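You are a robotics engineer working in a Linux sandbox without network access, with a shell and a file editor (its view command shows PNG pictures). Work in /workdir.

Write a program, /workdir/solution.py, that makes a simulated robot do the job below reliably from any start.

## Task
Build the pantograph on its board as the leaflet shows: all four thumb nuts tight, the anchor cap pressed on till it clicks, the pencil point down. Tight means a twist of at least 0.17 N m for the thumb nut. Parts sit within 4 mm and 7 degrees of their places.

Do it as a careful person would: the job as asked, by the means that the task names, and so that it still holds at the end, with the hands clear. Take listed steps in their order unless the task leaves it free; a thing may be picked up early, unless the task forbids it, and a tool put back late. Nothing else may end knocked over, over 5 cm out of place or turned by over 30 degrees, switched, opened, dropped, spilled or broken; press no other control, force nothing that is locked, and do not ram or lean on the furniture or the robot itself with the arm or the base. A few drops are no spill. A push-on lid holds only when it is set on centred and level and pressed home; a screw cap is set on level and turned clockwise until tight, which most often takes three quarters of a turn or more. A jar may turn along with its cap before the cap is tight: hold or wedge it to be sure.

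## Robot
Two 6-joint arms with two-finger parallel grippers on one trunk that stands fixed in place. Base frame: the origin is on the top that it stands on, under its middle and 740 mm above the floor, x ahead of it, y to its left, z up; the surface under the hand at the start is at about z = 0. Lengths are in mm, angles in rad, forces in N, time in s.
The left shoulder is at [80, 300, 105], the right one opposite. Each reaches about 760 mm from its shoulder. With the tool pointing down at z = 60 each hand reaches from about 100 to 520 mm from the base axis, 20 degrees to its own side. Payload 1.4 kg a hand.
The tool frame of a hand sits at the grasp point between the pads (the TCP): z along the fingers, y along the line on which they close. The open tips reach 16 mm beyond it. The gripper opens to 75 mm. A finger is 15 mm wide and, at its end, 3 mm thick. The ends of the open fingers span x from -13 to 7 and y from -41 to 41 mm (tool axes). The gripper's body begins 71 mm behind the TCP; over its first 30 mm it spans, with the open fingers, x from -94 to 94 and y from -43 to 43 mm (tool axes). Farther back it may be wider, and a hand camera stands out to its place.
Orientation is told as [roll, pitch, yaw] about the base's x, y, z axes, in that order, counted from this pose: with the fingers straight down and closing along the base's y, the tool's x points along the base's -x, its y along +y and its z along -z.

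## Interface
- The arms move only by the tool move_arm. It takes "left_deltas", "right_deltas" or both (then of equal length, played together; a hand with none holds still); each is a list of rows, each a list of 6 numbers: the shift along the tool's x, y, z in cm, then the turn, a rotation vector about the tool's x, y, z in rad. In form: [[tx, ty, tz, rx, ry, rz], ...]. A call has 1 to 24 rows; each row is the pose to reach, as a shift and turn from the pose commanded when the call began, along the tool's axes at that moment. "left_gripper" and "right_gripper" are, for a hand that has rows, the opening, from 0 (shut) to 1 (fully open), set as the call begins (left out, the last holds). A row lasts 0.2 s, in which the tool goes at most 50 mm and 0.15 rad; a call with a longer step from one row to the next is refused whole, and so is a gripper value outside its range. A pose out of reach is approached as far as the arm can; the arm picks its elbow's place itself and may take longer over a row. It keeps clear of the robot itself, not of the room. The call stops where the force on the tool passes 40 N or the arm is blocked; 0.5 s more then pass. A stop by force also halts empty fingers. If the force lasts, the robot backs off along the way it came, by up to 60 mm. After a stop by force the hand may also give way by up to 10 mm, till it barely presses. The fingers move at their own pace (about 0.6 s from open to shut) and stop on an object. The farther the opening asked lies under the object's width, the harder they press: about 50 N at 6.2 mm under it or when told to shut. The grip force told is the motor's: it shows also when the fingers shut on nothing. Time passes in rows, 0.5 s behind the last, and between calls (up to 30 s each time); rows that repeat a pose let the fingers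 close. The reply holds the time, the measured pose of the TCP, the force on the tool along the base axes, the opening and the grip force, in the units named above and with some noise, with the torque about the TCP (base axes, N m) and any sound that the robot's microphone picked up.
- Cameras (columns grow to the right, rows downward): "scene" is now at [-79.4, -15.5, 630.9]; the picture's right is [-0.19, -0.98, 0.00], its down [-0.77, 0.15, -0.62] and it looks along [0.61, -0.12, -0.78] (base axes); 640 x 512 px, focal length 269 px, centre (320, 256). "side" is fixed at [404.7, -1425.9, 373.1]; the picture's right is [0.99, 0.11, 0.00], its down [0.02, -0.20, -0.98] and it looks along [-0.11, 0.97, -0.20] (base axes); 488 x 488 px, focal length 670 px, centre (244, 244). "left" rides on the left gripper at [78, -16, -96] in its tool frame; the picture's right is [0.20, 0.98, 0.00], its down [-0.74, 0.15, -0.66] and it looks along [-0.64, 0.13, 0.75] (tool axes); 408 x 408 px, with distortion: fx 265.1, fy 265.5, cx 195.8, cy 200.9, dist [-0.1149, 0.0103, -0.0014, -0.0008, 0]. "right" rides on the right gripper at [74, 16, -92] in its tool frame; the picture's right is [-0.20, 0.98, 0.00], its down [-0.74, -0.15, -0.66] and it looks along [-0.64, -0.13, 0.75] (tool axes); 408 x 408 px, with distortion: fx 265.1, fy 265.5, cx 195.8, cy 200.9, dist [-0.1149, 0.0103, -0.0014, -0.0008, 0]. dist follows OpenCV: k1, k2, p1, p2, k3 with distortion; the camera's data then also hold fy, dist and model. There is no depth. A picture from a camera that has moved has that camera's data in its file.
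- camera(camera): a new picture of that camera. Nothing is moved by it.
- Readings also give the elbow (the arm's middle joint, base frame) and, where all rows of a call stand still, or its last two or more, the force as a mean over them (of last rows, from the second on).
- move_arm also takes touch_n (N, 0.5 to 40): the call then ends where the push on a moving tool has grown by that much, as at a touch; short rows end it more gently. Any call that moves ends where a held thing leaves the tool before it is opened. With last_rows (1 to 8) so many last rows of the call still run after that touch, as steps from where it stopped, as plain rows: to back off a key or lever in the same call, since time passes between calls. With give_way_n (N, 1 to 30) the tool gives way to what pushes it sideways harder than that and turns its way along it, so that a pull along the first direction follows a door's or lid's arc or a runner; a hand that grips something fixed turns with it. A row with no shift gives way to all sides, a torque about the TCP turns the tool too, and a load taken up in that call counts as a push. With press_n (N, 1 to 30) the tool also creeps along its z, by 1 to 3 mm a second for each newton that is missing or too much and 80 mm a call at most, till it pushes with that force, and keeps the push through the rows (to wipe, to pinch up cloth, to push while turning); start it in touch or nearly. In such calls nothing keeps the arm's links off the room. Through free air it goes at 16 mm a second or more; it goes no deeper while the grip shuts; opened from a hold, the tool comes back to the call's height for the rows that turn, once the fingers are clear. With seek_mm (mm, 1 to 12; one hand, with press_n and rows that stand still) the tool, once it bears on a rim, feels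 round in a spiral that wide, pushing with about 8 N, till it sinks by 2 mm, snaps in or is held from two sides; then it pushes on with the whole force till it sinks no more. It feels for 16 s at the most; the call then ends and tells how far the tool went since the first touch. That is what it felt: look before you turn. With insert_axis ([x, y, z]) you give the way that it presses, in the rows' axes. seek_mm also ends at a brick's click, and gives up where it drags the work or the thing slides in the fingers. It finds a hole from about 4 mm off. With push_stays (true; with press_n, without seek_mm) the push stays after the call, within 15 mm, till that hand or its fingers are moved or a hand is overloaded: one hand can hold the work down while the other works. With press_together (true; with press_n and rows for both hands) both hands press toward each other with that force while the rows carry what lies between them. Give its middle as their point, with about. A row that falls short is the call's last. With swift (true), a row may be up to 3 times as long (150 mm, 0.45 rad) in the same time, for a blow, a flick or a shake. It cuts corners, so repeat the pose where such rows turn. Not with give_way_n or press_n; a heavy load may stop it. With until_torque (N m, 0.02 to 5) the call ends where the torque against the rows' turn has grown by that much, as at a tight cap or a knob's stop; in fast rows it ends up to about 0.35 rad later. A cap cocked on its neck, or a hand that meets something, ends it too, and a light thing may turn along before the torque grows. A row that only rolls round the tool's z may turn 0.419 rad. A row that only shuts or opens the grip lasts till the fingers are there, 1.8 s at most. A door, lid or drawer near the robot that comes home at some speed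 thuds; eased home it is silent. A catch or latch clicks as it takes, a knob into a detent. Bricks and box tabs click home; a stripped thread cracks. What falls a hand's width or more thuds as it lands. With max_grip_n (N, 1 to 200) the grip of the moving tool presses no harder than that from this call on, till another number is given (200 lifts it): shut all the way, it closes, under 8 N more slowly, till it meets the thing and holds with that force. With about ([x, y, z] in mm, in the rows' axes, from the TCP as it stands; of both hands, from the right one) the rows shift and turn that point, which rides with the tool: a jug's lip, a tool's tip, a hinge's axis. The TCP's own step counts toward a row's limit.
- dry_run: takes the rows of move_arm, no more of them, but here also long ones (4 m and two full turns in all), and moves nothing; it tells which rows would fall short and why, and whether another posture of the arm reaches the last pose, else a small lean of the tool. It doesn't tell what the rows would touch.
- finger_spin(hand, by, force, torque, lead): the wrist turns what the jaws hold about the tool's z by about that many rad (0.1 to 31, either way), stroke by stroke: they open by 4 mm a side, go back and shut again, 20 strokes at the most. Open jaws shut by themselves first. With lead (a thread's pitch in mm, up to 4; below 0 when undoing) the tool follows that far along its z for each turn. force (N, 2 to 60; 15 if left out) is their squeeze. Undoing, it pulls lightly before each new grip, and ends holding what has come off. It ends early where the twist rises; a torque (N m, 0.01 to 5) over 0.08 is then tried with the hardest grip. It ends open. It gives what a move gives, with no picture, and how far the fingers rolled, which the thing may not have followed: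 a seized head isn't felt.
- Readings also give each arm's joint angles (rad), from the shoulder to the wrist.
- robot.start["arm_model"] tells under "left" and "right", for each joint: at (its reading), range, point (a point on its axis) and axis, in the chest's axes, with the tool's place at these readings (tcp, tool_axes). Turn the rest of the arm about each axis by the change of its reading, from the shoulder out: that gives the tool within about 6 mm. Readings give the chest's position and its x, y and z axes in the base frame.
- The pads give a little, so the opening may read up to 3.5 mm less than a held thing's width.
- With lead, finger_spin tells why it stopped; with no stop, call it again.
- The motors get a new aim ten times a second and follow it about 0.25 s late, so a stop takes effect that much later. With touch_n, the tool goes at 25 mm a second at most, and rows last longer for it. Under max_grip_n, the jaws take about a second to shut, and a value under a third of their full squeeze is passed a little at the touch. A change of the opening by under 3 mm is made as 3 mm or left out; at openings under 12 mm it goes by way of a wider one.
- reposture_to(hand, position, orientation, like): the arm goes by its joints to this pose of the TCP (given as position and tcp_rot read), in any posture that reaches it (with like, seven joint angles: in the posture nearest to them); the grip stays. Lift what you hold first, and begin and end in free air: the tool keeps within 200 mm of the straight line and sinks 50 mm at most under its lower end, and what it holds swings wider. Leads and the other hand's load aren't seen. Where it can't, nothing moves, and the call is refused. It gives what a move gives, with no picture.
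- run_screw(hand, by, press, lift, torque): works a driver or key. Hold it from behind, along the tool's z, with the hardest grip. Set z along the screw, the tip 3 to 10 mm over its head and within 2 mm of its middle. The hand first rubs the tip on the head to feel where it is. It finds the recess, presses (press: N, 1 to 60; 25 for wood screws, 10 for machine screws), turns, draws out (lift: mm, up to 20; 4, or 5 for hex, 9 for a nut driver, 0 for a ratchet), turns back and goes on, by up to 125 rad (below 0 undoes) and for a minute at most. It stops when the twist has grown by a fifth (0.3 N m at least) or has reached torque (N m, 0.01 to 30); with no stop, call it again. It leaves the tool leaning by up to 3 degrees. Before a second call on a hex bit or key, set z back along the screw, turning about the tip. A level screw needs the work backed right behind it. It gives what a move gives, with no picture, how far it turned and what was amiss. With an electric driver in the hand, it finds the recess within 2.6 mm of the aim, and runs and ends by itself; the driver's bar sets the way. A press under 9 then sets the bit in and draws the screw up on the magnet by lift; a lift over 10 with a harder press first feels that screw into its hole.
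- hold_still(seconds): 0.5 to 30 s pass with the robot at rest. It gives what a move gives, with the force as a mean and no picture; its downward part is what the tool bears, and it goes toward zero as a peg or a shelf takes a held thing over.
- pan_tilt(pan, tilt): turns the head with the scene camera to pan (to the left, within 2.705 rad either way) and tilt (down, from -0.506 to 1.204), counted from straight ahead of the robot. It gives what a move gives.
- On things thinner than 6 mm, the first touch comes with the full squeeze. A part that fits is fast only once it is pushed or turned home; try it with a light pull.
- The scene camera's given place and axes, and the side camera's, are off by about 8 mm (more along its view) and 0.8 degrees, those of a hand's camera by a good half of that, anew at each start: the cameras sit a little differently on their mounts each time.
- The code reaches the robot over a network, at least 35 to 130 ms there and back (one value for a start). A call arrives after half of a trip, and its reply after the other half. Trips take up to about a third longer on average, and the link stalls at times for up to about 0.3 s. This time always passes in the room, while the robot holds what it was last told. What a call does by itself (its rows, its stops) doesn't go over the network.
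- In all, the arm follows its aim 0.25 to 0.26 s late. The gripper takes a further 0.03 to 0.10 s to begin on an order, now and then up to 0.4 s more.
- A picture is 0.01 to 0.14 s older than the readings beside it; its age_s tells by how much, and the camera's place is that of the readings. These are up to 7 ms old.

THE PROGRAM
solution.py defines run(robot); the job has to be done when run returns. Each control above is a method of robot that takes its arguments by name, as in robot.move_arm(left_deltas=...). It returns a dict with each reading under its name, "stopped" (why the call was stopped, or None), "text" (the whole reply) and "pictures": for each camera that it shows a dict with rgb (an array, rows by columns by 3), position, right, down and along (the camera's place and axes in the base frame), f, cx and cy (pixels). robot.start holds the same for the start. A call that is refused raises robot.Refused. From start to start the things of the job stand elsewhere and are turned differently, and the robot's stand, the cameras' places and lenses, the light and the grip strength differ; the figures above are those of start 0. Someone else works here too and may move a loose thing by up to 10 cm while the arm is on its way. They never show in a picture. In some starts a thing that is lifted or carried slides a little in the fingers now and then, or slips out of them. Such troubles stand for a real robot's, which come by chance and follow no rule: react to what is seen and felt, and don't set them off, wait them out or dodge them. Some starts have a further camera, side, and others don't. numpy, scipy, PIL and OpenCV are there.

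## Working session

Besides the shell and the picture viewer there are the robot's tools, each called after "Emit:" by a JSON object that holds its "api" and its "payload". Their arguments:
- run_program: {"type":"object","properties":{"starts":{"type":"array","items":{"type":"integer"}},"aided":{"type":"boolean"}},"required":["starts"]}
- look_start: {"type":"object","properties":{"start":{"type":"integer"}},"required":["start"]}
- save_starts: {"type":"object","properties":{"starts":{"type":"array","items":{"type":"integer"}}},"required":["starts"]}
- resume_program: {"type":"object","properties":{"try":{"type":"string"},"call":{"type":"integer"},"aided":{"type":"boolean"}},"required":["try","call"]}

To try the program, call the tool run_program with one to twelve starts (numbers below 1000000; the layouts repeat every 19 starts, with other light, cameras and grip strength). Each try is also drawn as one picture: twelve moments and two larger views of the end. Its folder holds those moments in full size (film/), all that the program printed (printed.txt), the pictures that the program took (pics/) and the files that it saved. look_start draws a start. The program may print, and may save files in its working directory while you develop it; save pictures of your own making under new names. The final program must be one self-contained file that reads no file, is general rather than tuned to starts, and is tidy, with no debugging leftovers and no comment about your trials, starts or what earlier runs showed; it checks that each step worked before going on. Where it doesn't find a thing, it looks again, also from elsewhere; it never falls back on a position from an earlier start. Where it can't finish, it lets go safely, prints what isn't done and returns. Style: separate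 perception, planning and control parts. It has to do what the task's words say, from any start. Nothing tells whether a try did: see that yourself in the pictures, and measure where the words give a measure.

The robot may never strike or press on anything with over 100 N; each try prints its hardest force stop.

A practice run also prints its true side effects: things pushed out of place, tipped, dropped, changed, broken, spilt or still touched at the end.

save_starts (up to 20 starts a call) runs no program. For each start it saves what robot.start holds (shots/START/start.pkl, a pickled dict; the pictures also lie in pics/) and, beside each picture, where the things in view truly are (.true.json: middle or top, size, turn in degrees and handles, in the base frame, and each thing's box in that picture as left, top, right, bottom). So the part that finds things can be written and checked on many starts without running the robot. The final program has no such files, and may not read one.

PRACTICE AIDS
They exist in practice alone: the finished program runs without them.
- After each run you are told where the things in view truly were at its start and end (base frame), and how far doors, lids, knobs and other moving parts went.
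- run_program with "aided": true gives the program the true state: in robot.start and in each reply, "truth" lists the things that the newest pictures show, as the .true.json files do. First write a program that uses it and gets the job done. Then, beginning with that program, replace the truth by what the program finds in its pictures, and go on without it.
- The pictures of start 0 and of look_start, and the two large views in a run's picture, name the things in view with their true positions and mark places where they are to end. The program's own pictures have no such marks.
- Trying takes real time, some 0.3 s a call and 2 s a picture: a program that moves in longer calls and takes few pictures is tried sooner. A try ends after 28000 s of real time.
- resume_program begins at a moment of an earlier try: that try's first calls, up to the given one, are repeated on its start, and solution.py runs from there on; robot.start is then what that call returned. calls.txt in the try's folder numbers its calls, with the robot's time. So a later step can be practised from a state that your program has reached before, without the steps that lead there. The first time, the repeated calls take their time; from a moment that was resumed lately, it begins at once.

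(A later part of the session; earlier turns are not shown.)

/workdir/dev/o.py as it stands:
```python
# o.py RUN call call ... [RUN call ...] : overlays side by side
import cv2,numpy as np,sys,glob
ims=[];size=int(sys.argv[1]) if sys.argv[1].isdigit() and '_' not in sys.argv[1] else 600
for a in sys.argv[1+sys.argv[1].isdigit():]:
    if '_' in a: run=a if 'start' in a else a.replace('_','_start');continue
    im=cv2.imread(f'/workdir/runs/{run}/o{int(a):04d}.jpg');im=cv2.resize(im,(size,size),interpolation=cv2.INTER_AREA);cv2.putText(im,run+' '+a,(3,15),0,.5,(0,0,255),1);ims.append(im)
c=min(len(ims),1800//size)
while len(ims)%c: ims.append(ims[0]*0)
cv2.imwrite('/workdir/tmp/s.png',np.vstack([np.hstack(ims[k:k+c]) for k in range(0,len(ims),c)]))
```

```bash
cd /workdir/dev; python o.py 600 039_73 8 234 249 258 305 320 && cat ../src/b_shapes.py
```

```text
# ======================================================================================================
# What the things look like: convex solids with a colour each
# ======================================================================================================

# Lightness, redness and yellowness, as logarithms against the grey of the table.
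TONES = {
    'table': (0, 0, 0), 'walnut': (0, 0.27, 0.22), 'walnut pocket': (-0.6, 0.27, 0.22), 'ring': (0, 0.72, 0.15),
    'pine': (0.3, 0.12, 0.22), 'pine pocket': (-0.1, 0.14, 0.25), 'beech': (0.25, 0.24, 0.24),
    'hole': (-0.8, 0.25, 0.3), 'brass': (-0.1, 0.22, 0.85), 'black': (-0.9, 0, 0), 'red': (-0.4, 0.85, 0.05),
    'blue': (-0.3, -0.65, -0.4), 'steel': (0, 0, 0), 'paper': (0.8, 0, 0), 'gripper': (-0.7, 0, 0),
}
MATERIALS = list(TONES)
TONE_TABLE = np.array([TONES[name] for name in MATERIALS], float)
TONE_OF_RGB = np.array([[1 / 3, 1 / 3, 1 / 3], [1, -1, 0], [0, 1, -1]])
TONE_TRUST = np.array([0.3, 1.0, 1.0])

BOARD_TOP, POCKET_FLOOR = 20.0, 11.0
PINE_TOP = 18.0
HEAD_HEIGHT, PIVOT_HEIGHT = 18.0, 42.0
SEAT = POCKET_FLOOR + HEAD_HEIGHT
BAR_PITCH, BAR_WIDTH, BAR_THICKNESS = 95.0, 22.0, 8.0
NUT_RADIUS, NUT_HEIGHT, NUT_COLLAR = 12.5, 14.0, 5.0
CAP_RADIUS, CAP_HEIGHT = 9.0, 18.0
PENCIL_RADIUS, PENCIL_LENGTH = 5.5, 80.0
ANCHOR_TOP = 46.0
RAIL_TOP = 26.0

# The joints of the linkage on the board: x runs along its long side to the right, y away from the robot.
HALF = BAR_PITCH / np.sqrt(2)
SITES = {'left': (-HALF, 5), 'top': (0, 5 + HALF), 'right': (HALF, 5), 'tracer': (0, 5 - HALF),
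         'anchor': (-2 * HALF, 5 - HALF), 'pencil': (2 * HALF, 5 - HALF)}
JOINT_SITES = ('left', 'top', 'right', 'tracer')
TRAY_POCKETS = [(x, 5) for x in (-84, -28, 28, 84)]
TRAY_PEGS = [(x, -70) for x in (-84, -28, 28, 84)] + [(-28, 76)]
TUBE_SITE, TUBE_FLOOR, TUBE_TOP = (28, 76), 4.0, 40.0


class Solid:
    """A convex solid, with points along its edges. weight tells how well its outline can be measured."""

    def __init__(self, vertices, material, step=2.0, weight=1.0, flat=False):
        self.vertices = np.array(vertices, float)
        self.material, self.weight, self.flat = MATERIALS.index(material), weight, flat
        hull = ConvexHull(self.vertices)
        self.planes = hull.equations[np.unique(hull.equations.round(3) + 0.0, axis=0, return_index=True)[1]]
        self.middle = (self.vertices.min(0) + self.vertices.max(0)) / 2
        self.radius = np.linalg.norm(self.vertices - self.middle, axis=1).max()
        rows = []
        for face, neighbours in enumerate(hull.neighbors):
            for corner, other in enumerate(neighbours):
                first, second = hull.equations[[face, other], :3]
                if other > face and first @ second < 1 - 1e-7:
                    a, b = self.vertices[np.delete(hull.simplices[face], corner)]
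                    length = np.linalg.norm(b - a)
                    count = max(1, round(length / step)) if length > 0.3 else 0
                    rows += [(a + (b - a) * (k + 0.5) / count, (b - a) / length, first, second) for k in range(count)]
        self.edges = np.array(rows)
        self.triangles = self.vertices[hull.simplices]


def skin_of(solids, step):
    """Points all over the solids, about a step apart."""
    points = []
    for a, b, c in np.vstack([solid.triangles for solid in solids]):
        count = int(max(np.linalg.norm([b - a, c - a, c - b], axis=1)) / step * 1.5) + 1
        points += [a + (b - a) * i / count + (c - a) * j / count for i in range(count + 1) for j in range(count + 1 - i)]
    points = np.array(points)[np.unique(np.round(np.array(points) / step), axis=0, return_index=True)[1]]
    return np.vstack([points] + [solid.vertices for solid in solids])


def ring(radius, z, sides=24, at=(0, 0), phase=0.0):
    angles = phase + np.arange(sides) * 2 * np.pi / sides
    return np.c_[at[0] + radius * np.cos(angles), at[1] + radius * np.sin(angles), np.full(sides, z)]


def lathe(profile, material, sides=24, at=(0, 0), phase=0.0, **options):
    return Solid(np.vstack([ring(radius, z, sides, at, phase) for radius, z in profile]), material, **options)


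def spot(radius, z, material, sides=16, at=(0, 0), phase=0.0, layer=1, **options):
    """A mark on a flat face."""
    return lathe([(radius, z - 0.03 * layer), (radius, z + 0.03 * layer)], material, sides, at, phase, flat=True,
                 **options)


def box(xs, ys, zs, material, **options):
    return Solid(list(itertools.product(xs, ys, zs)), material, **options)


def hex_pocket(at, top, material):
    return spot(10.6, top, material, 6, at, 30 * DEG, layer=3, weight=0)


def board_solids():
    tracer, anchor = SITES['tracer'], SITES['anchor']
    return [box((-165.2, 165.2), (-105.2, 105.2), (0, BOARD_TOP), 'walnut', step=7),
            box((94.0, 160.6), (-99.5, -28.95), (BOARD_TOP - 0.1, BOARD_TOP + 0.1), 'paper', step=7, flat=True),
            spot(17.1, BOARD_TOP, 'ring', 32, tracer, step=4), spot(13.45, BOARD_TOP, 'walnut', 32, tracer, layer=2, step=4),
            lathe([(12.8, BOARD_TOP), (12.8, 22), (9, 25)], 'brass', 24, anchor, weight=0),
            lathe([(9, 25), (9, SEAT)], 'brass', 24, anchor, weight=0),
            lathe([(2.9, SEAT), (2.9, ANCHOR_TOP - 1.5), (2, ANCHOR_TOP)], 'brass', 12, anchor, weight=0),
            *[hex_pocket(SITES[site], BOARD_TOP, 'walnut pocket') for site in JOINT_SITES]]


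def tray_solids():
    """The board that the small parts come on."""
    return [box((-120, 120), (-110, 110), (0, PINE_TOP), 'pine', step=7),
            lathe([(9.5, PINE_TOP), (9.5, TUBE_TOP)], 'pine', 12, TUBE_SITE, weight=0),
            *[lathe([(2.5, PINE_TOP), (2.5, 24)], 'pine', 6, site, weight=0) for site in TRAY_PEGS],
            *[hex_pocket(site, PINE_TOP, 'pine pocket') for site in TRAY_POCKETS]]


def rack_solids():
    """The board that the bars come on."""
    return [box((-120, 120), (-110, 110), (0, PINE_TOP), 'pine', step=7),
            *[box((x - 4, x + 4), (-100, 100), (PINE_TOP, RAIL_TOP), 'pine', step=7, weight=0) for x in (-35, 35)]]


def leaflet_solids():
    """It leans back on its lower edge."""
    return [Solid([(x, y + thickness, z) for x in (-210, 210) for y, z in ((0, 0), (143, 265)) for thickness in (0, 3)],
                  'paper', step=12)]


def stand_solids():
    """The head's mast and the arms' feet, and their plates with the room that the robot keeps round them."""
    feet = [arm_base(hand)[:2] for hand in HANDS]
    return [lathe([(70, 0), (70, 60)], 'gripper', 12, (-30, 0), step=50, weight=0),
            lathe([(40, 0), (40, 400)], 'gripper', 12, (-50, 0), step=50, weight=0),
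            *[lathe([(56, 0), (56, 110)], 'gripper', 12, foot, step=50, weight=0) for foot in feet],
            *[box((x - 57, x + 57), (y - 165, y + 165), (0, 27), 'gripper', step=50, weight=0) for x, y in feet]]


def pivot_solids(material):
    return [lathe([(9.15, 0.1), (9.15, HEAD_HEIGHT - 0.4)], material, 6, phase=30 * DEG),
            lathe([(2.9, HEAD_HEIGHT - 1), (2.9, PIVOT_HEIGHT - 12)], 'steel', 12, weight=0),
            lathe([(2.9, PIVOT_HEIGHT - 12), (2.9, PIVOT_HEIGHT - 1), (2.2, PIVOT_HEIGHT)], 'steel', 12, weight=0.4)]


def nut_solids():
    """A disc on a narrow collar."""
    return [lathe([(12.1, NUT_COLLAR), (12.1, NUT_HEIGHT)], 'brass', 32),
            lathe([(6, 0), (6, NUT_COLLAR)], 'brass', 16),
            spot(2.4, NUT_HEIGHT, 'hole', 12), spot(2.4, 0, 'hole', 12)]


def cap_solids():
    return [lathe([(8.7, 0), (8.7, 15), (6.2, 16.8), (2, CAP_HEIGHT)], 'blue'), spot(3.0, 0, 'hole', 12, weight=0.5)]


def pencil_solids():
    return [lathe([(5.2, 12), (5.2, PENCIL_LENGTH - 1), (4.2, PENCIL_LENGTH)], 'black', step=3),
            lathe([(0.5, 0), (5.2, 12)], 'beech', 12, weight=0),
            lathe([(5.3, 61), (5.3, 64)], 'brass', 24, weight=0.5)]


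def bar_solids(holes, socket=None):
    ends = [min(holes), max(holes) if socket is None else socket]
    solids = [Solid(np.vstack([ring(BAR_WIDTH / 2, z, 20, (x, 0), 9 * DEG) for x in ends for z in (0, BAR_THICKNESS)]),
                    'beech', step=4)]
    solids += [spot(3.7, z, 'hole', at=(x, 0)) for x in holes for z in (0, BAR_THICKNESS)]
    if socket is not None:
        solids += [lathe([(10.5, BAR_THICKNESS), (10.5, 22)], 'brass', at=(socket, 0), step=3),
                   spot(6.0, 22, 'hole', at=(socket, 0), weight=0)]
    return solids


# Four sections of a finger from its tip up, in tool axes with the jaws shut.
FINGER = np.array([[(6.5, 0, 13.85), (6.5, 2.6, 13.85), (-5.8, 0, 13.85), (-5.8, 1.5, 13.85)],
                   [(6.8, 0.66, -13.4), (6.8, 7.3, -13.4), (-33.4, 0.7, -19.05), (-33.4, 6, -19.05)],
                   [(6.9, 2.5, -45.4), (6.9, 20.6, -45.4), (-74.3, 1.55, -42.6), (-74.3, 23.2, -42.6)],
                   [(8, 2.5, -64), (8, 30, -64), (-76, 1.55, -64), (-76, 33, -64)]])


def finger_solids(side):
    sections = FINGER * [1, side, 1]
    return [Solid(np.vstack(sections[k:k + 2]), 'gripper', step=step, weight=weight)
            for k, step, weight in ((0, 1.5, 1), (1, 3, 1), (2, 8, 0))]


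def palm_solids():
    return [box((-94, 8), (-55, 55), (-100, -64), 'gripper', step=10, weight=0)]


def housing_solids():
    """The gripper's body with its camera, and the wrist, for keeping clear."""
    return [box((-94, 96), (-45, 45), (-125, -70), 'gripper', step=50, weight=0),
            box((-85, 8), (-50, 50), (-85, -62), 'gripper', step=50, weight=0),
            box((-86, -2), (-42, 42), (-250, -125), 'gripper', step=50, weight=0)]


class Kind:
    """What parts of one sort have in common. The first solid is the one that it is known by. turns is how many equal
    ways it can stand (0: round), rests are the tilts in degrees that it stays lying at, and zone tells where it is
    gripped: for a bar the places along it, else from what height to what height."""

    def __init__(self, solids, turns, width, rests, zone):
        self.solids, self.turns, self.width, self.rests, self.zone = solids, turns, width, rests, zone
        self.is_bar, self.is_pivot = width == BAR_WIDTH, turns == 6
        self.middle = solids[0].middle
        self.colours = list(dict.fromkeys(MATERIALS[solid.material] for solid in solids if solid.weight == 1 and not solid.flat))
        self.skin = skin_of([solid for solid in solids if not solid.flat], 5)
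        self.equals = np.array([turn(Z * 2 * np.pi * k / (turns or 24)) for k in range(turns or 24)])

    def lying(self, attitude):
        """The pose with this attitude in which the part touches the plane z = 0 with its middle over the origin."""
        x, y, _ = attitude[:3, :3] @ self.middle
        return shift(-x, -y, -(self.skin @ attitude[2, :3]).min()) @ attitude


KINDS = {
    'black pivot': Kind(pivot_solids('black'), 6, 6, (0, 90), (HEAD_HEIGHT + 2, None)),
    'tracer pivot': Kind(pivot_solids('red'), 6, 6, (0, 90), (HEAD_HEIGHT + 2, None)),
    'plain long bar': Kind(bar_solids((-95, 0, 95)), 2, BAR_WIDTH, (0,), (0, -18, 18, -55, 55, -72, 72)),
    'socket bar': Kind(bar_solids((-95, 0), 95), 1, BAR_WIDTH, (0,), (18, 0, 55, -18, -55, -70)),
    'short bar': Kind(bar_solids((-47.5, 47.5)), 2, BAR_WIDTH, (0,), (0, -15, 15)),
    'thumb nut': Kind(nut_solids(), 0, 2 * NUT_RADIUS, (0, 90, 180), (3.0, NUT_HEIGHT - 1.8)),
    'anchor cap': Kind(cap_solids(), 0, 2 * CAP_RADIUS, (0, 90), (3.5, CAP_HEIGHT - 2)),
    'pencil': Kind(pencil_solids(), 0, 2 * PENCIL_RADIUS, (90,), (60.0, None)),
}
```

```bash
cd /workdir; ls; wc -l src/*
```

```text
build.sh
dev
exp
old
pics
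res.sh
runs
shots
solution.py
src
start0
tmp
      0 src/__pycache__
    167 src/a_geometry.py
    222 src/b_shapes.py
    179 src/c_world.py
    242 src/d_tracking.py
    289 src/e_finding.py
    232 src/f_bench.py
    291 src/g_planning.py
    254 src/h_control.py
    417 src/i_skills.py
    192 src/j_job.py
   2485 total
```

```bash
cd /workdir; cat src/a_geometry.py src/b_shapes.py src/c_world.py
```

```text
"""Builds the pantograph of the leaflet with two soft-jointed arms and their hand cameras.

Lengths are in mm and angles in rad. A pose is a 4x4 matrix; a twist is a shift and a rotation vector.
"""
import contextlib
import functools
import itertools

import cv2
import numpy as np
from scipy.optimize import lsq_linear
from scipy.spatial import ConvexHull
from scipy.spatial.transform import Rotation


class Setback(Exception):
    """A step went otherwise than planned."""


class OutOfReach(Setback):
    """An arm was told a pose that it may not take."""


# ======================================================================================================
# Geometry
# ======================================================================================================

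X, Y, Z = np.eye(3)
MRAD = 1e-3
DEG = np.pi / 180


def shift(x=0.0, y=0.0, z=0.0):
    pose = np.eye(4)
    pose[:3, 3] = x, y, z
    return pose


def turn(vector):
    pose = np.eye(4)
    pose[:3, :3] = cv2.Rodrigues(np.array(vector, float))[0]
    return pose


def pose_of(twist):
    return shift(*twist[:3]) @ turn(twist[3:])


def twist_of(pose):
    return np.r_[pose[:3, 3], Rotation.from_matrix(pose[:3, :3]).as_rotvec()]


def inverse(pose):
    back = np.eye(4)
    back[:3, :3] = pose[:3, :3].T
    back[:3, 3] = -pose[:3, 3] @ pose[:3, :3]
    return back


def carry(pose, points):
    return np.asarray(points, float) @ pose[:3, :3].T + pose[:3, 3]


def place_of(pose):
    return pose[:3, 3].copy()


def yaw_of(pose):
    return np.arctan2(pose[1, 0], pose[0, 0])


def adjoint(pose):
    """Takes a twist from the pose's own axes to those that the pose is given in."""
    rotation = pose[:3, :3]
    return np.block([[rotation, np.cross(pose[:3, 3], rotation.T).T], [np.zeros((3, 3)), rotation]])


def unit(vectors):
    return vectors / (np.linalg.norm(vectors, axis=-1, keepdims=True) + 1e-12)


def wrap(angle, period=2 * np.pi):
    return (angle + period / 2) % period - period / 2


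def tilt_of(pose):
    return np.arccos(np.clip(pose[2, 2], -1, 1))


def about(point, pose):
    """The same movement as the pose, made about this point."""
    return shift(*point) @ pose @ shift(*-np.asarray(point))


def apart(a, b):
    """The distance between two points as seen from above."""
    return np.linalg.norm((np.asarray(a)[..., :2] - np.asarray(b)[..., :2]), axis=-1)


def spread(*sigmas):
    return np.diag(np.square(np.array(sigmas, float)))


# ======================================================================================================
# Kinematics. Joints: base, shoulder, elbow, wrist pitch, wrist side, roll; at zero the upper arm is
# upright and the tool points down.
# ======================================================================================================

HANDS = ('left', 'right')
SIDE = {'left': 1, 'right': -1}
DOWN = np.diag([-1.0, 1.0, -1.0, 1.0])
JOINT_AXES = (Z, Y, Y, Y, X, Z)
LINKS = ((20, 0, 0), (0, 0, 264.05), (245, 0, 59.95), (0, 0, -73.95), (0, 0, 0), (-44, 0, -166.3))
JOINT_LOW = np.array([-2.5, -1.5, -1.536, -3.1, -1.53, -2.059])
JOINT_HIGH = np.array([2.5, 2.05, 1.483, -0.035, 1.53, 2.059])
STRAIGHT_ELBOW = -0.9


def arm_base(hand):
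    return np.array([60.0, 300.0 * SIDE[hand], 105.0])


def links(hand, joints):
    """The pose of each link at its joint, and last that of the flange."""
    pose = shift(*arm_base(hand))
    for angle, axis, link in zip(joints, JOINT_AXES, LINKS):
        pose = pose @ turn(axis * angle)
        yield pose
        pose = pose @ shift(*link)
    yield pose


def forward(hand, joints):
    """The tool's pose, and each joint's axis as a twist in the base frame (6x6)."""
    poses, screws = list(links(hand, joints)), []
    for pose, axis in zip(poses, JOINT_AXES):
        (x, y, z), (a, b, c) = pose[:3, 3], pose[:3, :3] @ axis
        screws.append((y * c - z * b, z * a - x * c, x * b - y * a, a, b, c))
    return poses[-1] @ DOWN, np.array(screws).T


def joints_for(hand, tools):
    """The joint angles for poses of the tool; beyond reach, those of the arm stretched toward it."""
    flange = tools @ DOWN
    x, y, z = np.moveaxis(flange[..., :3, 3] - flange[..., :3, :3] @ LINKS[5] - arm_base(hand), -1, 0)
    base = np.arctan2(y, x)
    cos, sin = np.cos(base)[..., None], np.sin(base)[..., None]
    ahead, across = cos * flange[..., 0, :] + sin * flange[..., 1, :], cos * flange[..., 1, :] - sin * flange[..., 0, :]
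    pitch = np.arctan2(ahead[..., 2], flange[..., 2, 2])
    out, up = np.hypot(x, y) - LINKS[0][0] - LINKS[3][2] * np.sin(pitch), z - LINKS[3][2] * np.cos(pitch)
    upper, fore, span = LINKS[1][2], np.linalg.norm(LINKS[2]), np.hypot(out, up)
    shoulder = np.arctan2(out, up) - np.arccos(np.clip((upper ** 2 + span ** 2 - fore ** 2) / (2 * upper * span), -1, 1))
    forearm = (np.arctan2(out - upper * np.sin(shoulder), up - upper * np.cos(shoulder))
               - np.arctan2(LINKS[2][0], LINKS[2][2]))
    return np.stack([base, shoulder, forearm - shoulder, pitch - forearm,
                     -np.arcsin(np.clip(across[..., 2], -1, 1)), np.arctan2(across[..., 0], across[..., 1])], -1)


def joint_margin(joints):
    """How far the joints are from their stops, and the elbow from being nearly straight."""
    return np.minimum(np.minimum(joints - JOINT_LOW, JOINT_HIGH - joints).min(-1), (joints[..., 2] - STRAIGHT_ELBOW) / 2)


def read_pose(reply, hand):
    pose = shift(*reply[hand + '_position'])
    pose[:3, :3] = Rotation.from_euler('xyz', reply[hand + '_tcp_rot']).as_matrix()
    return pose @ DOWN


# ======================================================================================================
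# What the things look like: convex solids with a colour each
# ======================================================================================================

# Lightness, redness and yellowness, as logarithms against the grey of the table.
TONES = {
    'table': (0, 0, 0), 'walnut': (0, 0.27, 0.22), 'walnut pocket': (-0.6, 0.27, 0.22), 'ring': (0, 0.72, 0.15),
    'pine': (0.3, 0.12, 0.22), 'pine pocket': (-0.1, 0.14, 0.25), 'beech': (0.25, 0.24, 0.24),
    'hole': (-0.8, 0.25, 0.3), 'brass': (-0.1, 0.22, 0.85), 'black': (-0.9, 0, 0), 'red': (-0.4, 0.85, 0.05),
    'blue': (-0.3, -0.65, -0.4), 'steel': (0, 0, 0), 'paper': (0.8, 0, 0), 'gripper': (-0.7, 0, 0),
}
MATERIALS = list(TONES)
TONE_TABLE = np.array([TONES[name] for name in MATERIALS], float)
TONE_OF_RGB = np.array([[1 / 3, 1 / 3, 1 / 3], [1, -1, 0], [0, 1, -1]])
TONE_TRUST = np.array([0.3, 1.0, 1.0])

BOARD_TOP, POCKET_FLOOR = 20.0, 11.0
PINE_TOP = 18.0
HEAD_HEIGHT, PIVOT_HEIGHT = 18.0, 42.0
SEAT = POCKET_FLOOR + HEAD_HEIGHT
BAR_PITCH, BAR_WIDTH, BAR_THICKNESS = 95.0, 22.0, 8.0
NUT_RADIUS, NUT_HEIGHT, NUT_COLLAR = 12.5, 14.0, 5.0
CAP_RADIUS, CAP_HEIGHT = 9.0, 18.0
PENCIL_RADIUS, PENCIL_LENGTH = 5.5, 80.0
ANCHOR_TOP = 46.0
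RAIL_TOP = 26.0

# The joints of the linkage on the board: x runs along its long side to the right, y away from the robot.
HALF = BAR_PITCH / np.sqrt(2)
SITES = {'left': (-HALF, 5), 'top': (0, 5 + HALF), 'right': (HALF, 5), 'tracer': (0, 5 - HALF),
         'anchor': (-2 * HALF, 5 - HALF), 'pencil': (2 * HALF, 5 - HALF)}
JOINT_SITES = ('left', 'top', 'right', 'tracer')
TRAY_POCKETS = [(x, 5) for x in (-84, -28, 28, 84)]
TRAY_PEGS = [(x, -70) for x in (-84, -28, 28, 84)] + [(-28, 76)]
TUBE_SITE, TUBE_FLOOR, TUBE_TOP = (28, 76), 4.0, 40.0


class Solid:
    """A convex solid, with points along its edges. weight tells how well its outline can be measured."""

    def __init__(self, vertices, material, step=2.0, weight=1.0, flat=False):
        self.vertices = np.array(vertices, float)
        self.material, self.weight, self.flat = MATERIALS.index(material), weight, flat
        hull = ConvexHull(self.vertices)
        self.planes = hull.equations[np.unique(hull.equations.round(3) + 0.0, axis=0, return_index=True)[1]]
        self.middle = (self.vertices.min(0) + self.vertices.max(0)) / 2
        self.radius = np.linalg.norm(self.vertices - self.middle, axis=1).max()
        rows = []
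        for face, neighbours in enumerate(hull.neighbors):
            for corner, other in enumerate(neighbours):
                first, second = hull.equations[[face, other], :3]
                if other > face and first @ second < 1 - 1e-7:
                    a, b = self.vertices[np.delete(hull.simplices[face], corner)]
                    length = np.linalg.norm(b - a)
                    count = max(1, round(length / step)) if length > 0.3 else 0
                    rows += [(a + (b - a) * (k + 0.5) / count, (b - a) / length, first, second) for k in range(count)]
        self.edges = np.array(rows)
        self.triangles = self.vertices[hull.simplices]


def skin_of(solids, step):
    """Points all over the solids, about a step apart."""
    points = []
    for a, b, c in np.vstack([solid.triangles for solid in solids]):
        count = int(max(np.linalg.norm([b - a, c - a, c - b], axis=1)) / step * 1.5) + 1
        points += [a + (b - a) * i / count + (c - a) * j / count for i in range(count + 1) for j in range(count + 1 - i)]
    points = np.array(points)[np.unique(np.round(np.array(points) / step), axis=0, return_index=True)[1]]
    return np.vstack([points] + [solid.vertices for solid in solids])


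def ring(radius, z, sides=24, at=(0, 0), phase=0.0):
    angles = phase + np.arange(sides) * 2 * np.pi / sides
    return np.c_[at[0] + radius * np.cos(angles), at[1] + radius * np.sin(angles), np.full(sides, z)]


def lathe(profile, material, sides=24, at=(0, 0), phase=0.0, **options):
    return Solid(np.vstack([ring(radius, z, sides, at, phase) for radius, z in profile]), material, **options)


def spot(radius, z, material, sides=16, at=(0, 0), phase=0.0, layer=1, **options):
    """A mark on a flat face."""
    return lathe([(radius, z - 0.03 * layer), (radius, z + 0.03 * layer)], material, sides, at, phase, flat=True,
                 **options)


def box(xs, ys, zs, material, **options):
    return Solid(list(itertools.product(xs, ys, zs)), material, **options)


def hex_pocket(at, top, material):
    return spot(10.6, top, material, 6, at, 30 * DEG, layer=3, weight=0)


def board_solids():
    tracer, anchor = SITES['tracer'], SITES['anchor']
    return [box((-165.2, 165.2), (-105.2, 105.2), (0, BOARD_TOP), 'walnut', step=7),
            box((94.0, 160.6), (-99.5, -28.95), (BOARD_TOP - 0.1, BOARD_TOP + 0.1), 'paper', step=7, flat=True),
            spot(17.1, BOARD_TOP, 'ring', 32, tracer, step=4), spot(13.45, BOARD_TOP, 'walnut', 32, tracer, layer=2, step=4),
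            lathe([(12.8, BOARD_TOP), (12.8, 22), (9, 25)], 'brass', 24, anchor, weight=0),
            lathe([(9, 25), (9, SEAT)], 'brass', 24, anchor, weight=0),
            lathe([(2.9, SEAT), (2.9, ANCHOR_TOP - 1.5), (2, ANCHOR_TOP)], 'brass', 12, anchor, weight=0),
            *[hex_pocket(SITES[site], BOARD_TOP, 'walnut pocket') for site in JOINT_SITES]]


def tray_solids():
    """The board that the small parts come on."""
    return [box((-120, 120), (-110, 110), (0, PINE_TOP), 'pine', step=7),
            lathe([(9.5, PINE_TOP), (9.5, TUBE_TOP)], 'pine', 12, TUBE_SITE, weight=0),
            *[lathe([(2.5, PINE_TOP), (2.5, 24)], 'pine', 6, site, weight=0) for site in TRAY_PEGS],
            *[hex_pocket(site, PINE_TOP, 'pine pocket') for site in TRAY_POCKETS]]


def rack_solids():
    """The board that the bars come on."""
    return [box((-120, 120), (-110, 110), (0, PINE_TOP), 'pine', step=7),
            *[box((x - 4, x + 4), (-100, 100), (PINE_TOP, RAIL_TOP), 'pine', step=7, weight=0) for x in (-35, 35)]]


def leaflet_solids():
    """It leans back on its lower edge."""
    return [Solid([(x, y + thickness, z) for x in (-210, 210) for y, z in ((0, 0), (143, 265)) for thickness in (0, 3)],
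                  'paper', step=12)]


def stand_solids():
    """The head's mast and the arms' feet, and their plates with the room that the robot keeps round them."""
    feet = [arm_base(hand)[:2] for hand in HANDS]
    return [lathe([(70, 0), (70, 60)], 'gripper', 12, (-30, 0), step=50, weight=0),
            lathe([(40, 0), (40, 400)], 'gripper', 12, (-50, 0), step=50, weight=0),
            *[lathe([(56, 0), (56, 110)], 'gripper', 12, foot, step=50, weight=0) for foot in feet],
            *[box((x - 57, x + 57), (y - 165, y + 165), (0, 27), 'gripper', step=50, weight=0) for x, y in feet]]


def pivot_solids(material):
    return [lathe([(9.15, 0.1), (9.15, HEAD_HEIGHT - 0.4)], material, 6, phase=30 * DEG),
            lathe([(2.9, HEAD_HEIGHT - 1), (2.9, PIVOT_HEIGHT - 12)], 'steel', 12, weight=0),
            lathe([(2.9, PIVOT_HEIGHT - 12), (2.9, PIVOT_HEIGHT - 1), (2.2, PIVOT_HEIGHT)], 'steel', 12, weight=0.4)]


def nut_solids():
    """A disc on a narrow collar."""
    return [lathe([(12.1, NUT_COLLAR), (12.1, NUT_HEIGHT)], 'brass', 32),
            lathe([(6, 0), (6, NUT_COLLAR)], 'brass', 16),
            spot(2.4, NUT_HEIGHT, 'hole', 12), spot(2.4, 0, 'hole', 12)]


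def cap_solids():
    return [lathe([(8.7, 0), (8.7, 15), (6.2, 16.8), (2, CAP_HEIGHT)], 'blue'), spot(3.0, 0, 'hole', 12, weight=0.5)]


def pencil_solids():
    return [lathe([(5.2, 12), (5.2, PENCIL_LENGTH - 1), (4.2, PENCIL_LENGTH)], 'black', step=3),
            lathe([(0.5, 0), (5.2, 12)], 'beech', 12, weight=0),
            lathe([(5.3, 61), (5.3, 64)], 'brass', 24, weight=0.5)]


def bar_solids(holes, socket=None):
    ends = [min(holes), max(holes) if socket is None else socket]
    solids = [Solid(np.vstack([ring(BAR_WIDTH / 2, z, 20, (x, 0), 9 * DEG) for x in ends for z in (0, BAR_THICKNESS)]),
                    'beech', step=4)]
    solids += [spot(3.7, z, 'hole', at=(x, 0)) for x in holes for z in (0, BAR_THICKNESS)]
    if socket is not None:
        solids += [lathe([(10.5, BAR_THICKNESS), (10.5, 22)], 'brass', at=(socket, 0), step=3),
                   spot(6.0, 22, 'hole', at=(socket, 0), weight=0)]
    return solids


# Four sections of a finger from its tip up, in tool axes with the jaws shut.
FINGER = np.array([[(6.5, 0, 13.85), (6.5, 2.6, 13.85), (-5.8, 0, 13.85), (-5.8, 1.5, 13.85)],
                   [(6.8, 0.66, -13.4), (6.8, 7.3, -13.4), (-33.4, 0.7, -19.05), (-33.4, 6, -19.05)],
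                   [(6.9, 2.5, -45.4), (6.9, 20.6, -45.4), (-74.3, 1.55, -42.6), (-74.3, 23.2, -42.6)],
                   [(8, 2.5, -64), (8, 30, -64), (-76, 1.55, -64), (-76, 33, -64)]])


def finger_solids(side):
    sections = FINGER * [1, side, 1]
    return [Solid(np.vstack(sections[k:k + 2]), 'gripper', step=step, weight=weight)
            for k, step, weight in ((0, 1.5, 1), (1, 3, 1), (2, 8, 0))]


def palm_solids():
    return [box((-94, 8), (-55, 55), (-100, -64), 'gripper', step=10, weight=0)]


def housing_solids():
    """The gripper's body with its camera, and the wrist, for keeping clear."""
    return [box((-94, 96), (-45, 45), (-125, -70), 'gripper', step=50, weight=0),
            box((-85, 8), (-50, 50), (-85, -62), 'gripper', step=50, weight=0),
            box((-86, -2), (-42, 42), (-250, -125), 'gripper', step=50, weight=0)]


class Kind:
    """What parts of one sort have in common. The first solid is the one that it is known by. turns is how many equal
    ways it can stand (0: round), rests are the tilts in degrees that it stays lying at, and zone tells where it is
    gripped: for a bar the places along it, else from what height to what height."""

    def __init__(self, solids, turns, width, rests, zone):
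        self.solids, self.turns, self.width, self.rests, self.zone = solids, turns, width, rests, zone
        self.is_bar, self.is_pivot = width == BAR_WIDTH, turns == 6
        self.middle = solids[0].middle
        self.colours = list(dict.fromkeys(MATERIALS[solid.material] for solid in solids if solid.weight == 1 and not solid.flat))
        self.skin = skin_of([solid for solid in solids if not solid.flat], 5)
        self.equals = np.array([turn(Z * 2 * np.pi * k / (turns or 24)) for k in range(turns or 24)])

    def lying(self, attitude):
        """The pose with this attitude in which the part touches the plane z = 0 with its middle over the origin."""
        x, y, _ = attitude[:3, :3] @ self.middle
        return shift(-x, -y, -(self.skin @ attitude[2, :3]).min()) @ attitude


KINDS = {
    'black pivot': Kind(pivot_solids('black'), 6, 6, (0, 90), (HEAD_HEIGHT + 2, None)),
    'tracer pivot': Kind(pivot_solids('red'), 6, 6, (0, 90), (HEAD_HEIGHT + 2, None)),
    'plain long bar': Kind(bar_solids((-95, 0, 95)), 2, BAR_WIDTH, (0,), (0, -18, 18, -55, 55, -72, 72)),
    'socket bar': Kind(bar_solids((-95, 0), 95), 1, BAR_WIDTH, (0,), (18, 0, 55, -18, -55, -70)),
    'short bar': Kind(bar_solids((-47.5, 47.5)), 2, BAR_WIDTH, (0,), (0, -15, 15)),
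    'thumb nut': Kind(nut_solids(), 0, 2 * NUT_RADIUS, (0, 90, 180), (3.0, NUT_HEIGHT - 1.8)),
    'anchor cap': Kind(cap_solids(), 0, 2 * CAP_RADIUS, (0, 90), (3.5, CAP_HEIGHT - 2)),
    'pencil': Kind(pencil_solids(), 0, 2 * PENCIL_RADIUS, (90,), (60.0, None)),
}


# ======================================================================================================
# The estimate: where everything is, and how each arm errs, in one Kalman filter
# ======================================================================================================

class Body:
    """A rigid thing. Its pose is counted from its parent: another body, an arm's model or None for the base frame."""

    def __init__(self, name, solids, parent=None, pose=None, slot=None):
        self.name, self.solids, self.parent, self.pose, self.slot = name, solids, parent, pose, slot

    @property
    def known(self):
        return self.pose is not None

    @property
    def kind(self):
        return KINDS[self.name]

    def rides_on(self, other):
        return self.parent is other or (isinstance(self.parent, Body) and self.parent.rides_on(other))


class ArmModel:
    """The true joint angles are the read ones plus an offset, a sag under the arm's weight, a play and a slack
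    that is new with every move. The arm's foot is a little off, too."""
    SAG_JOINTS = (1, 2, 3, 4)
    MASSES = {1: 1.2, 2: 1.0, 3: 0.45, 5: 0.8}
    PLAY = np.array([3.5, 1.6, 1.0, 1.2, 2.1, 1.5]) * MRAD
    MEAN = np.r_[np.array([0, 5, 0, 0, 0, 0, 0.8, 0.6, 11, 8]) * MRAD, -PLAY, np.zeros(6), 0, 0, -1.8, 0, -13 * MRAD, 0]
    SIGMA = np.r_[np.array([22, 14, 20, 30, 22, 35, 1, 3, 6, 4] + [0.6] * 6 + [0.9] * 6) * MRAD, 1.2, 1.8, 1.5, 4 * MRAD, 4 * MRAD, 0]
    SLACK, JOINT_TERMS, FOOT = slice(16, 22), slice(0, 22), slice(22, 28)

    def __init__(self, hand, slot, joints):
        self.hand, self.slot, self.joints = hand, slot, joints
        self.errors, self.play = self.MEAN.copy(), np.zeros(6)
        self.last = None, None

    def gravity(self, joints):
        """The torque of the arm's own weight on each joint, in N m."""
        screws, poses, torque = forward(self.hand, joints)[1], list(links(self.hand, joints)), np.zeros(6)
        for index, mass in self.MASSES.items():
            x, y, _ = carry(poses[index], np.array(LINKS[index]) * 0.5)
            torque[:index + 1] += mass * 9.81e-3 * np.array([0, 0, -1, -y, x, 0]) @ screws[:, :index + 1]
        return torque

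    def terms(self, joints, play):
        return np.c_[np.eye(6), np.diag(self.gravity(joints))[:, self.SAG_JOINTS], np.diag(play), np.eye(6)]

    def true_joints(self, joints):
        return joints + self.terms(joints, self.play) @ self.errors[self.JOINT_TERMS]

    def foot(self):
        base = shift(*arm_base(self.hand))
        return base @ pose_of(self.errors[self.FOOT]) @ inverse(base)

    def tool(self, joints=None):
        """Where the tool truly is when the motors read these angles, or their present ones."""
        joints = self.joints if joints is None else joints
        key = joints.tobytes(), self.play.tobytes(), self.errors.tobytes()
        if key != self.last[0]:
            self.last = key, self.foot() @ forward(self.hand, self.true_joints(joints))[0]
        return self.last[1]

    def sensitivity(self):
        screws = adjoint(self.foot()) @ forward(self.hand, self.true_joints(self.joints))[1]
        return np.c_[screws @ self.terms(self.joints, self.play), adjoint(shift(*arm_base(self.hand)))]

    def joints_to_read(self, tool):
        """What the motors read when the tool truly stands at this pose."""
        true = joints = joints_for(self.hand, inverse(self.foot()) @ tool)
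        for _ in range(2):
            joints = joints + true - self.true_joints(joints)
        return joints

    def joints_roughly(self, tools):
        """The same for many poses at once, with the errors of a usual posture."""
        usual = np.array([0, 0.5, 0.2, -0.7, 0, 0])
        return joints_for(self.hand, inverse(self.foot()) @ tools) + usual - self.true_joints(usual)


class World:
    def __init__(self):
        self.covariance = np.zeros((0, 0))
        self.bodies, self.arms = [], {}

    def reserve(self, covariance):
        start, size = len(self.covariance), len(covariance)
        self.covariance = np.pad(self.covariance, (0, size))
        self.covariance[start:, start:] = covariance
        return slice(start, start + size)

    def add_arm(self, hand, joints):
        self.arms[hand] = ArmModel(hand, self.reserve(np.diag(ArmModel.SIGMA ** 2)), joints)
        return self.arms[hand]

    def add(self, name, solids, parent=None, pose=None, covariance=np.zeros((6, 6))):
        self.bodies.append(Body(name, solids, parent, pose, self.reserve(covariance)))
        return self.bodies[-1]

    def pose(self, body):
        if body is None:
            return np.eye(4)
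        return body.tool() if isinstance(body, ArmModel) else self.pose(body.parent) @ body.pose

    def sensitivity(self, body):
        """How the filter's state moves the body, as a twist in the base frame."""
        if body is None:
            return np.zeros((6, len(self.covariance)))
        if isinstance(body, ArmModel):
            matrix = self.sensitivity(None)
            matrix[:, body.slot] = body.sensitivity()
            return matrix
        matrix = self.sensitivity(body.parent)
        matrix[:, body.slot] += adjoint(self.pose(body))
        return matrix

    def between(self, reference, body):
        """The body's pose from the reference, and how the state moves it along the body's own axes."""
        pose = self.pose(body)
        return (inverse(self.pose(reference)) @ pose,
                adjoint(inverse(pose)) @ (self.sensitivity(body) - self.sensitivity(reference)))

    def put(self, body, parent, pose, covariance):
        """Starts a body's estimate afresh."""
        body.parent, body.pose = parent, pose
        self.covariance[body.slot, :] = self.covariance[:, body.slot] = 0
        self.covariance[body.slot, body.slot] = covariance

    def hand_over(self, body, parent):
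        """From now on the body moves with this parent."""
        body.pose, matrix = self.between(parent, body)
        body.parent = parent
        self.covariance[body.slot, :] = matrix @ self.covariance
        self.covariance[:, body.slot] = self.covariance @ matrix.T

    def restate(self, body, change):
        """Takes other axes for a body that looks the same in them."""
        matrix = adjoint(inverse(change))
        body.pose = body.pose @ change
        self.covariance[body.slot, :] = matrix @ self.covariance[body.slot, :]
        self.covariance[:, body.slot] = self.covariance[:, body.slot] @ matrix.T

    def doubt(self, body, covariance):
        self.covariance[body.slot, body.slot] += covariance

    def arm_moved(self, hand, joints):
        arm = self.arms[hand]
        step = joints - arm.joints
        arm.joints, arm.play = joints, np.clip(arm.play + step / arm.PLAY, -1, 1)
        keep = np.exp(-np.abs(step).sum() - np.minimum(0.04 + np.abs(step) / 0.01, 0.25))
        index = np.arange(arm.slot.start, arm.slot.stop)[arm.SLACK]
        arm.errors[arm.SLACK] *= keep
        self.covariance[index, :] *= keep[:, None]
        self.covariance[:, index] *= keep
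        self.covariance[index, index] += (1 - keep ** 2) * arm.SIGMA[arm.SLACK] ** 2

    def fuse(self, reference, body, seen, information, floor):
        """Takes in a measured pose of the body from the reference; information may lack some directions."""
        step = np.zeros(len(self.covariance))
        for _ in range(3):
            expected, matrix = self.between(reference, body)
            cross = self.covariance @ matrix.T
            gain = cross @ np.linalg.solve(np.eye(6) + information @ (matrix @ cross + floor), information)
            change = gain @ (twist_of(inverse(expected) @ seen) + matrix @ step) - step
            self.nudge(change)
            step += change
            if np.abs(matrix @ change)[3:].max() < 0.01:
                break
        self.covariance -= gain @ cross.T
        self.covariance = (self.covariance + self.covariance.T) / 2

    def nudge(self, change):
        for arm in self.arms.values():
            arm.errors += change[arm.slot]
        for body in self.bodies:
            if body.known and change[body.slot].any():
                body.pose = body.pose @ pose_of(change[body.slot])
```

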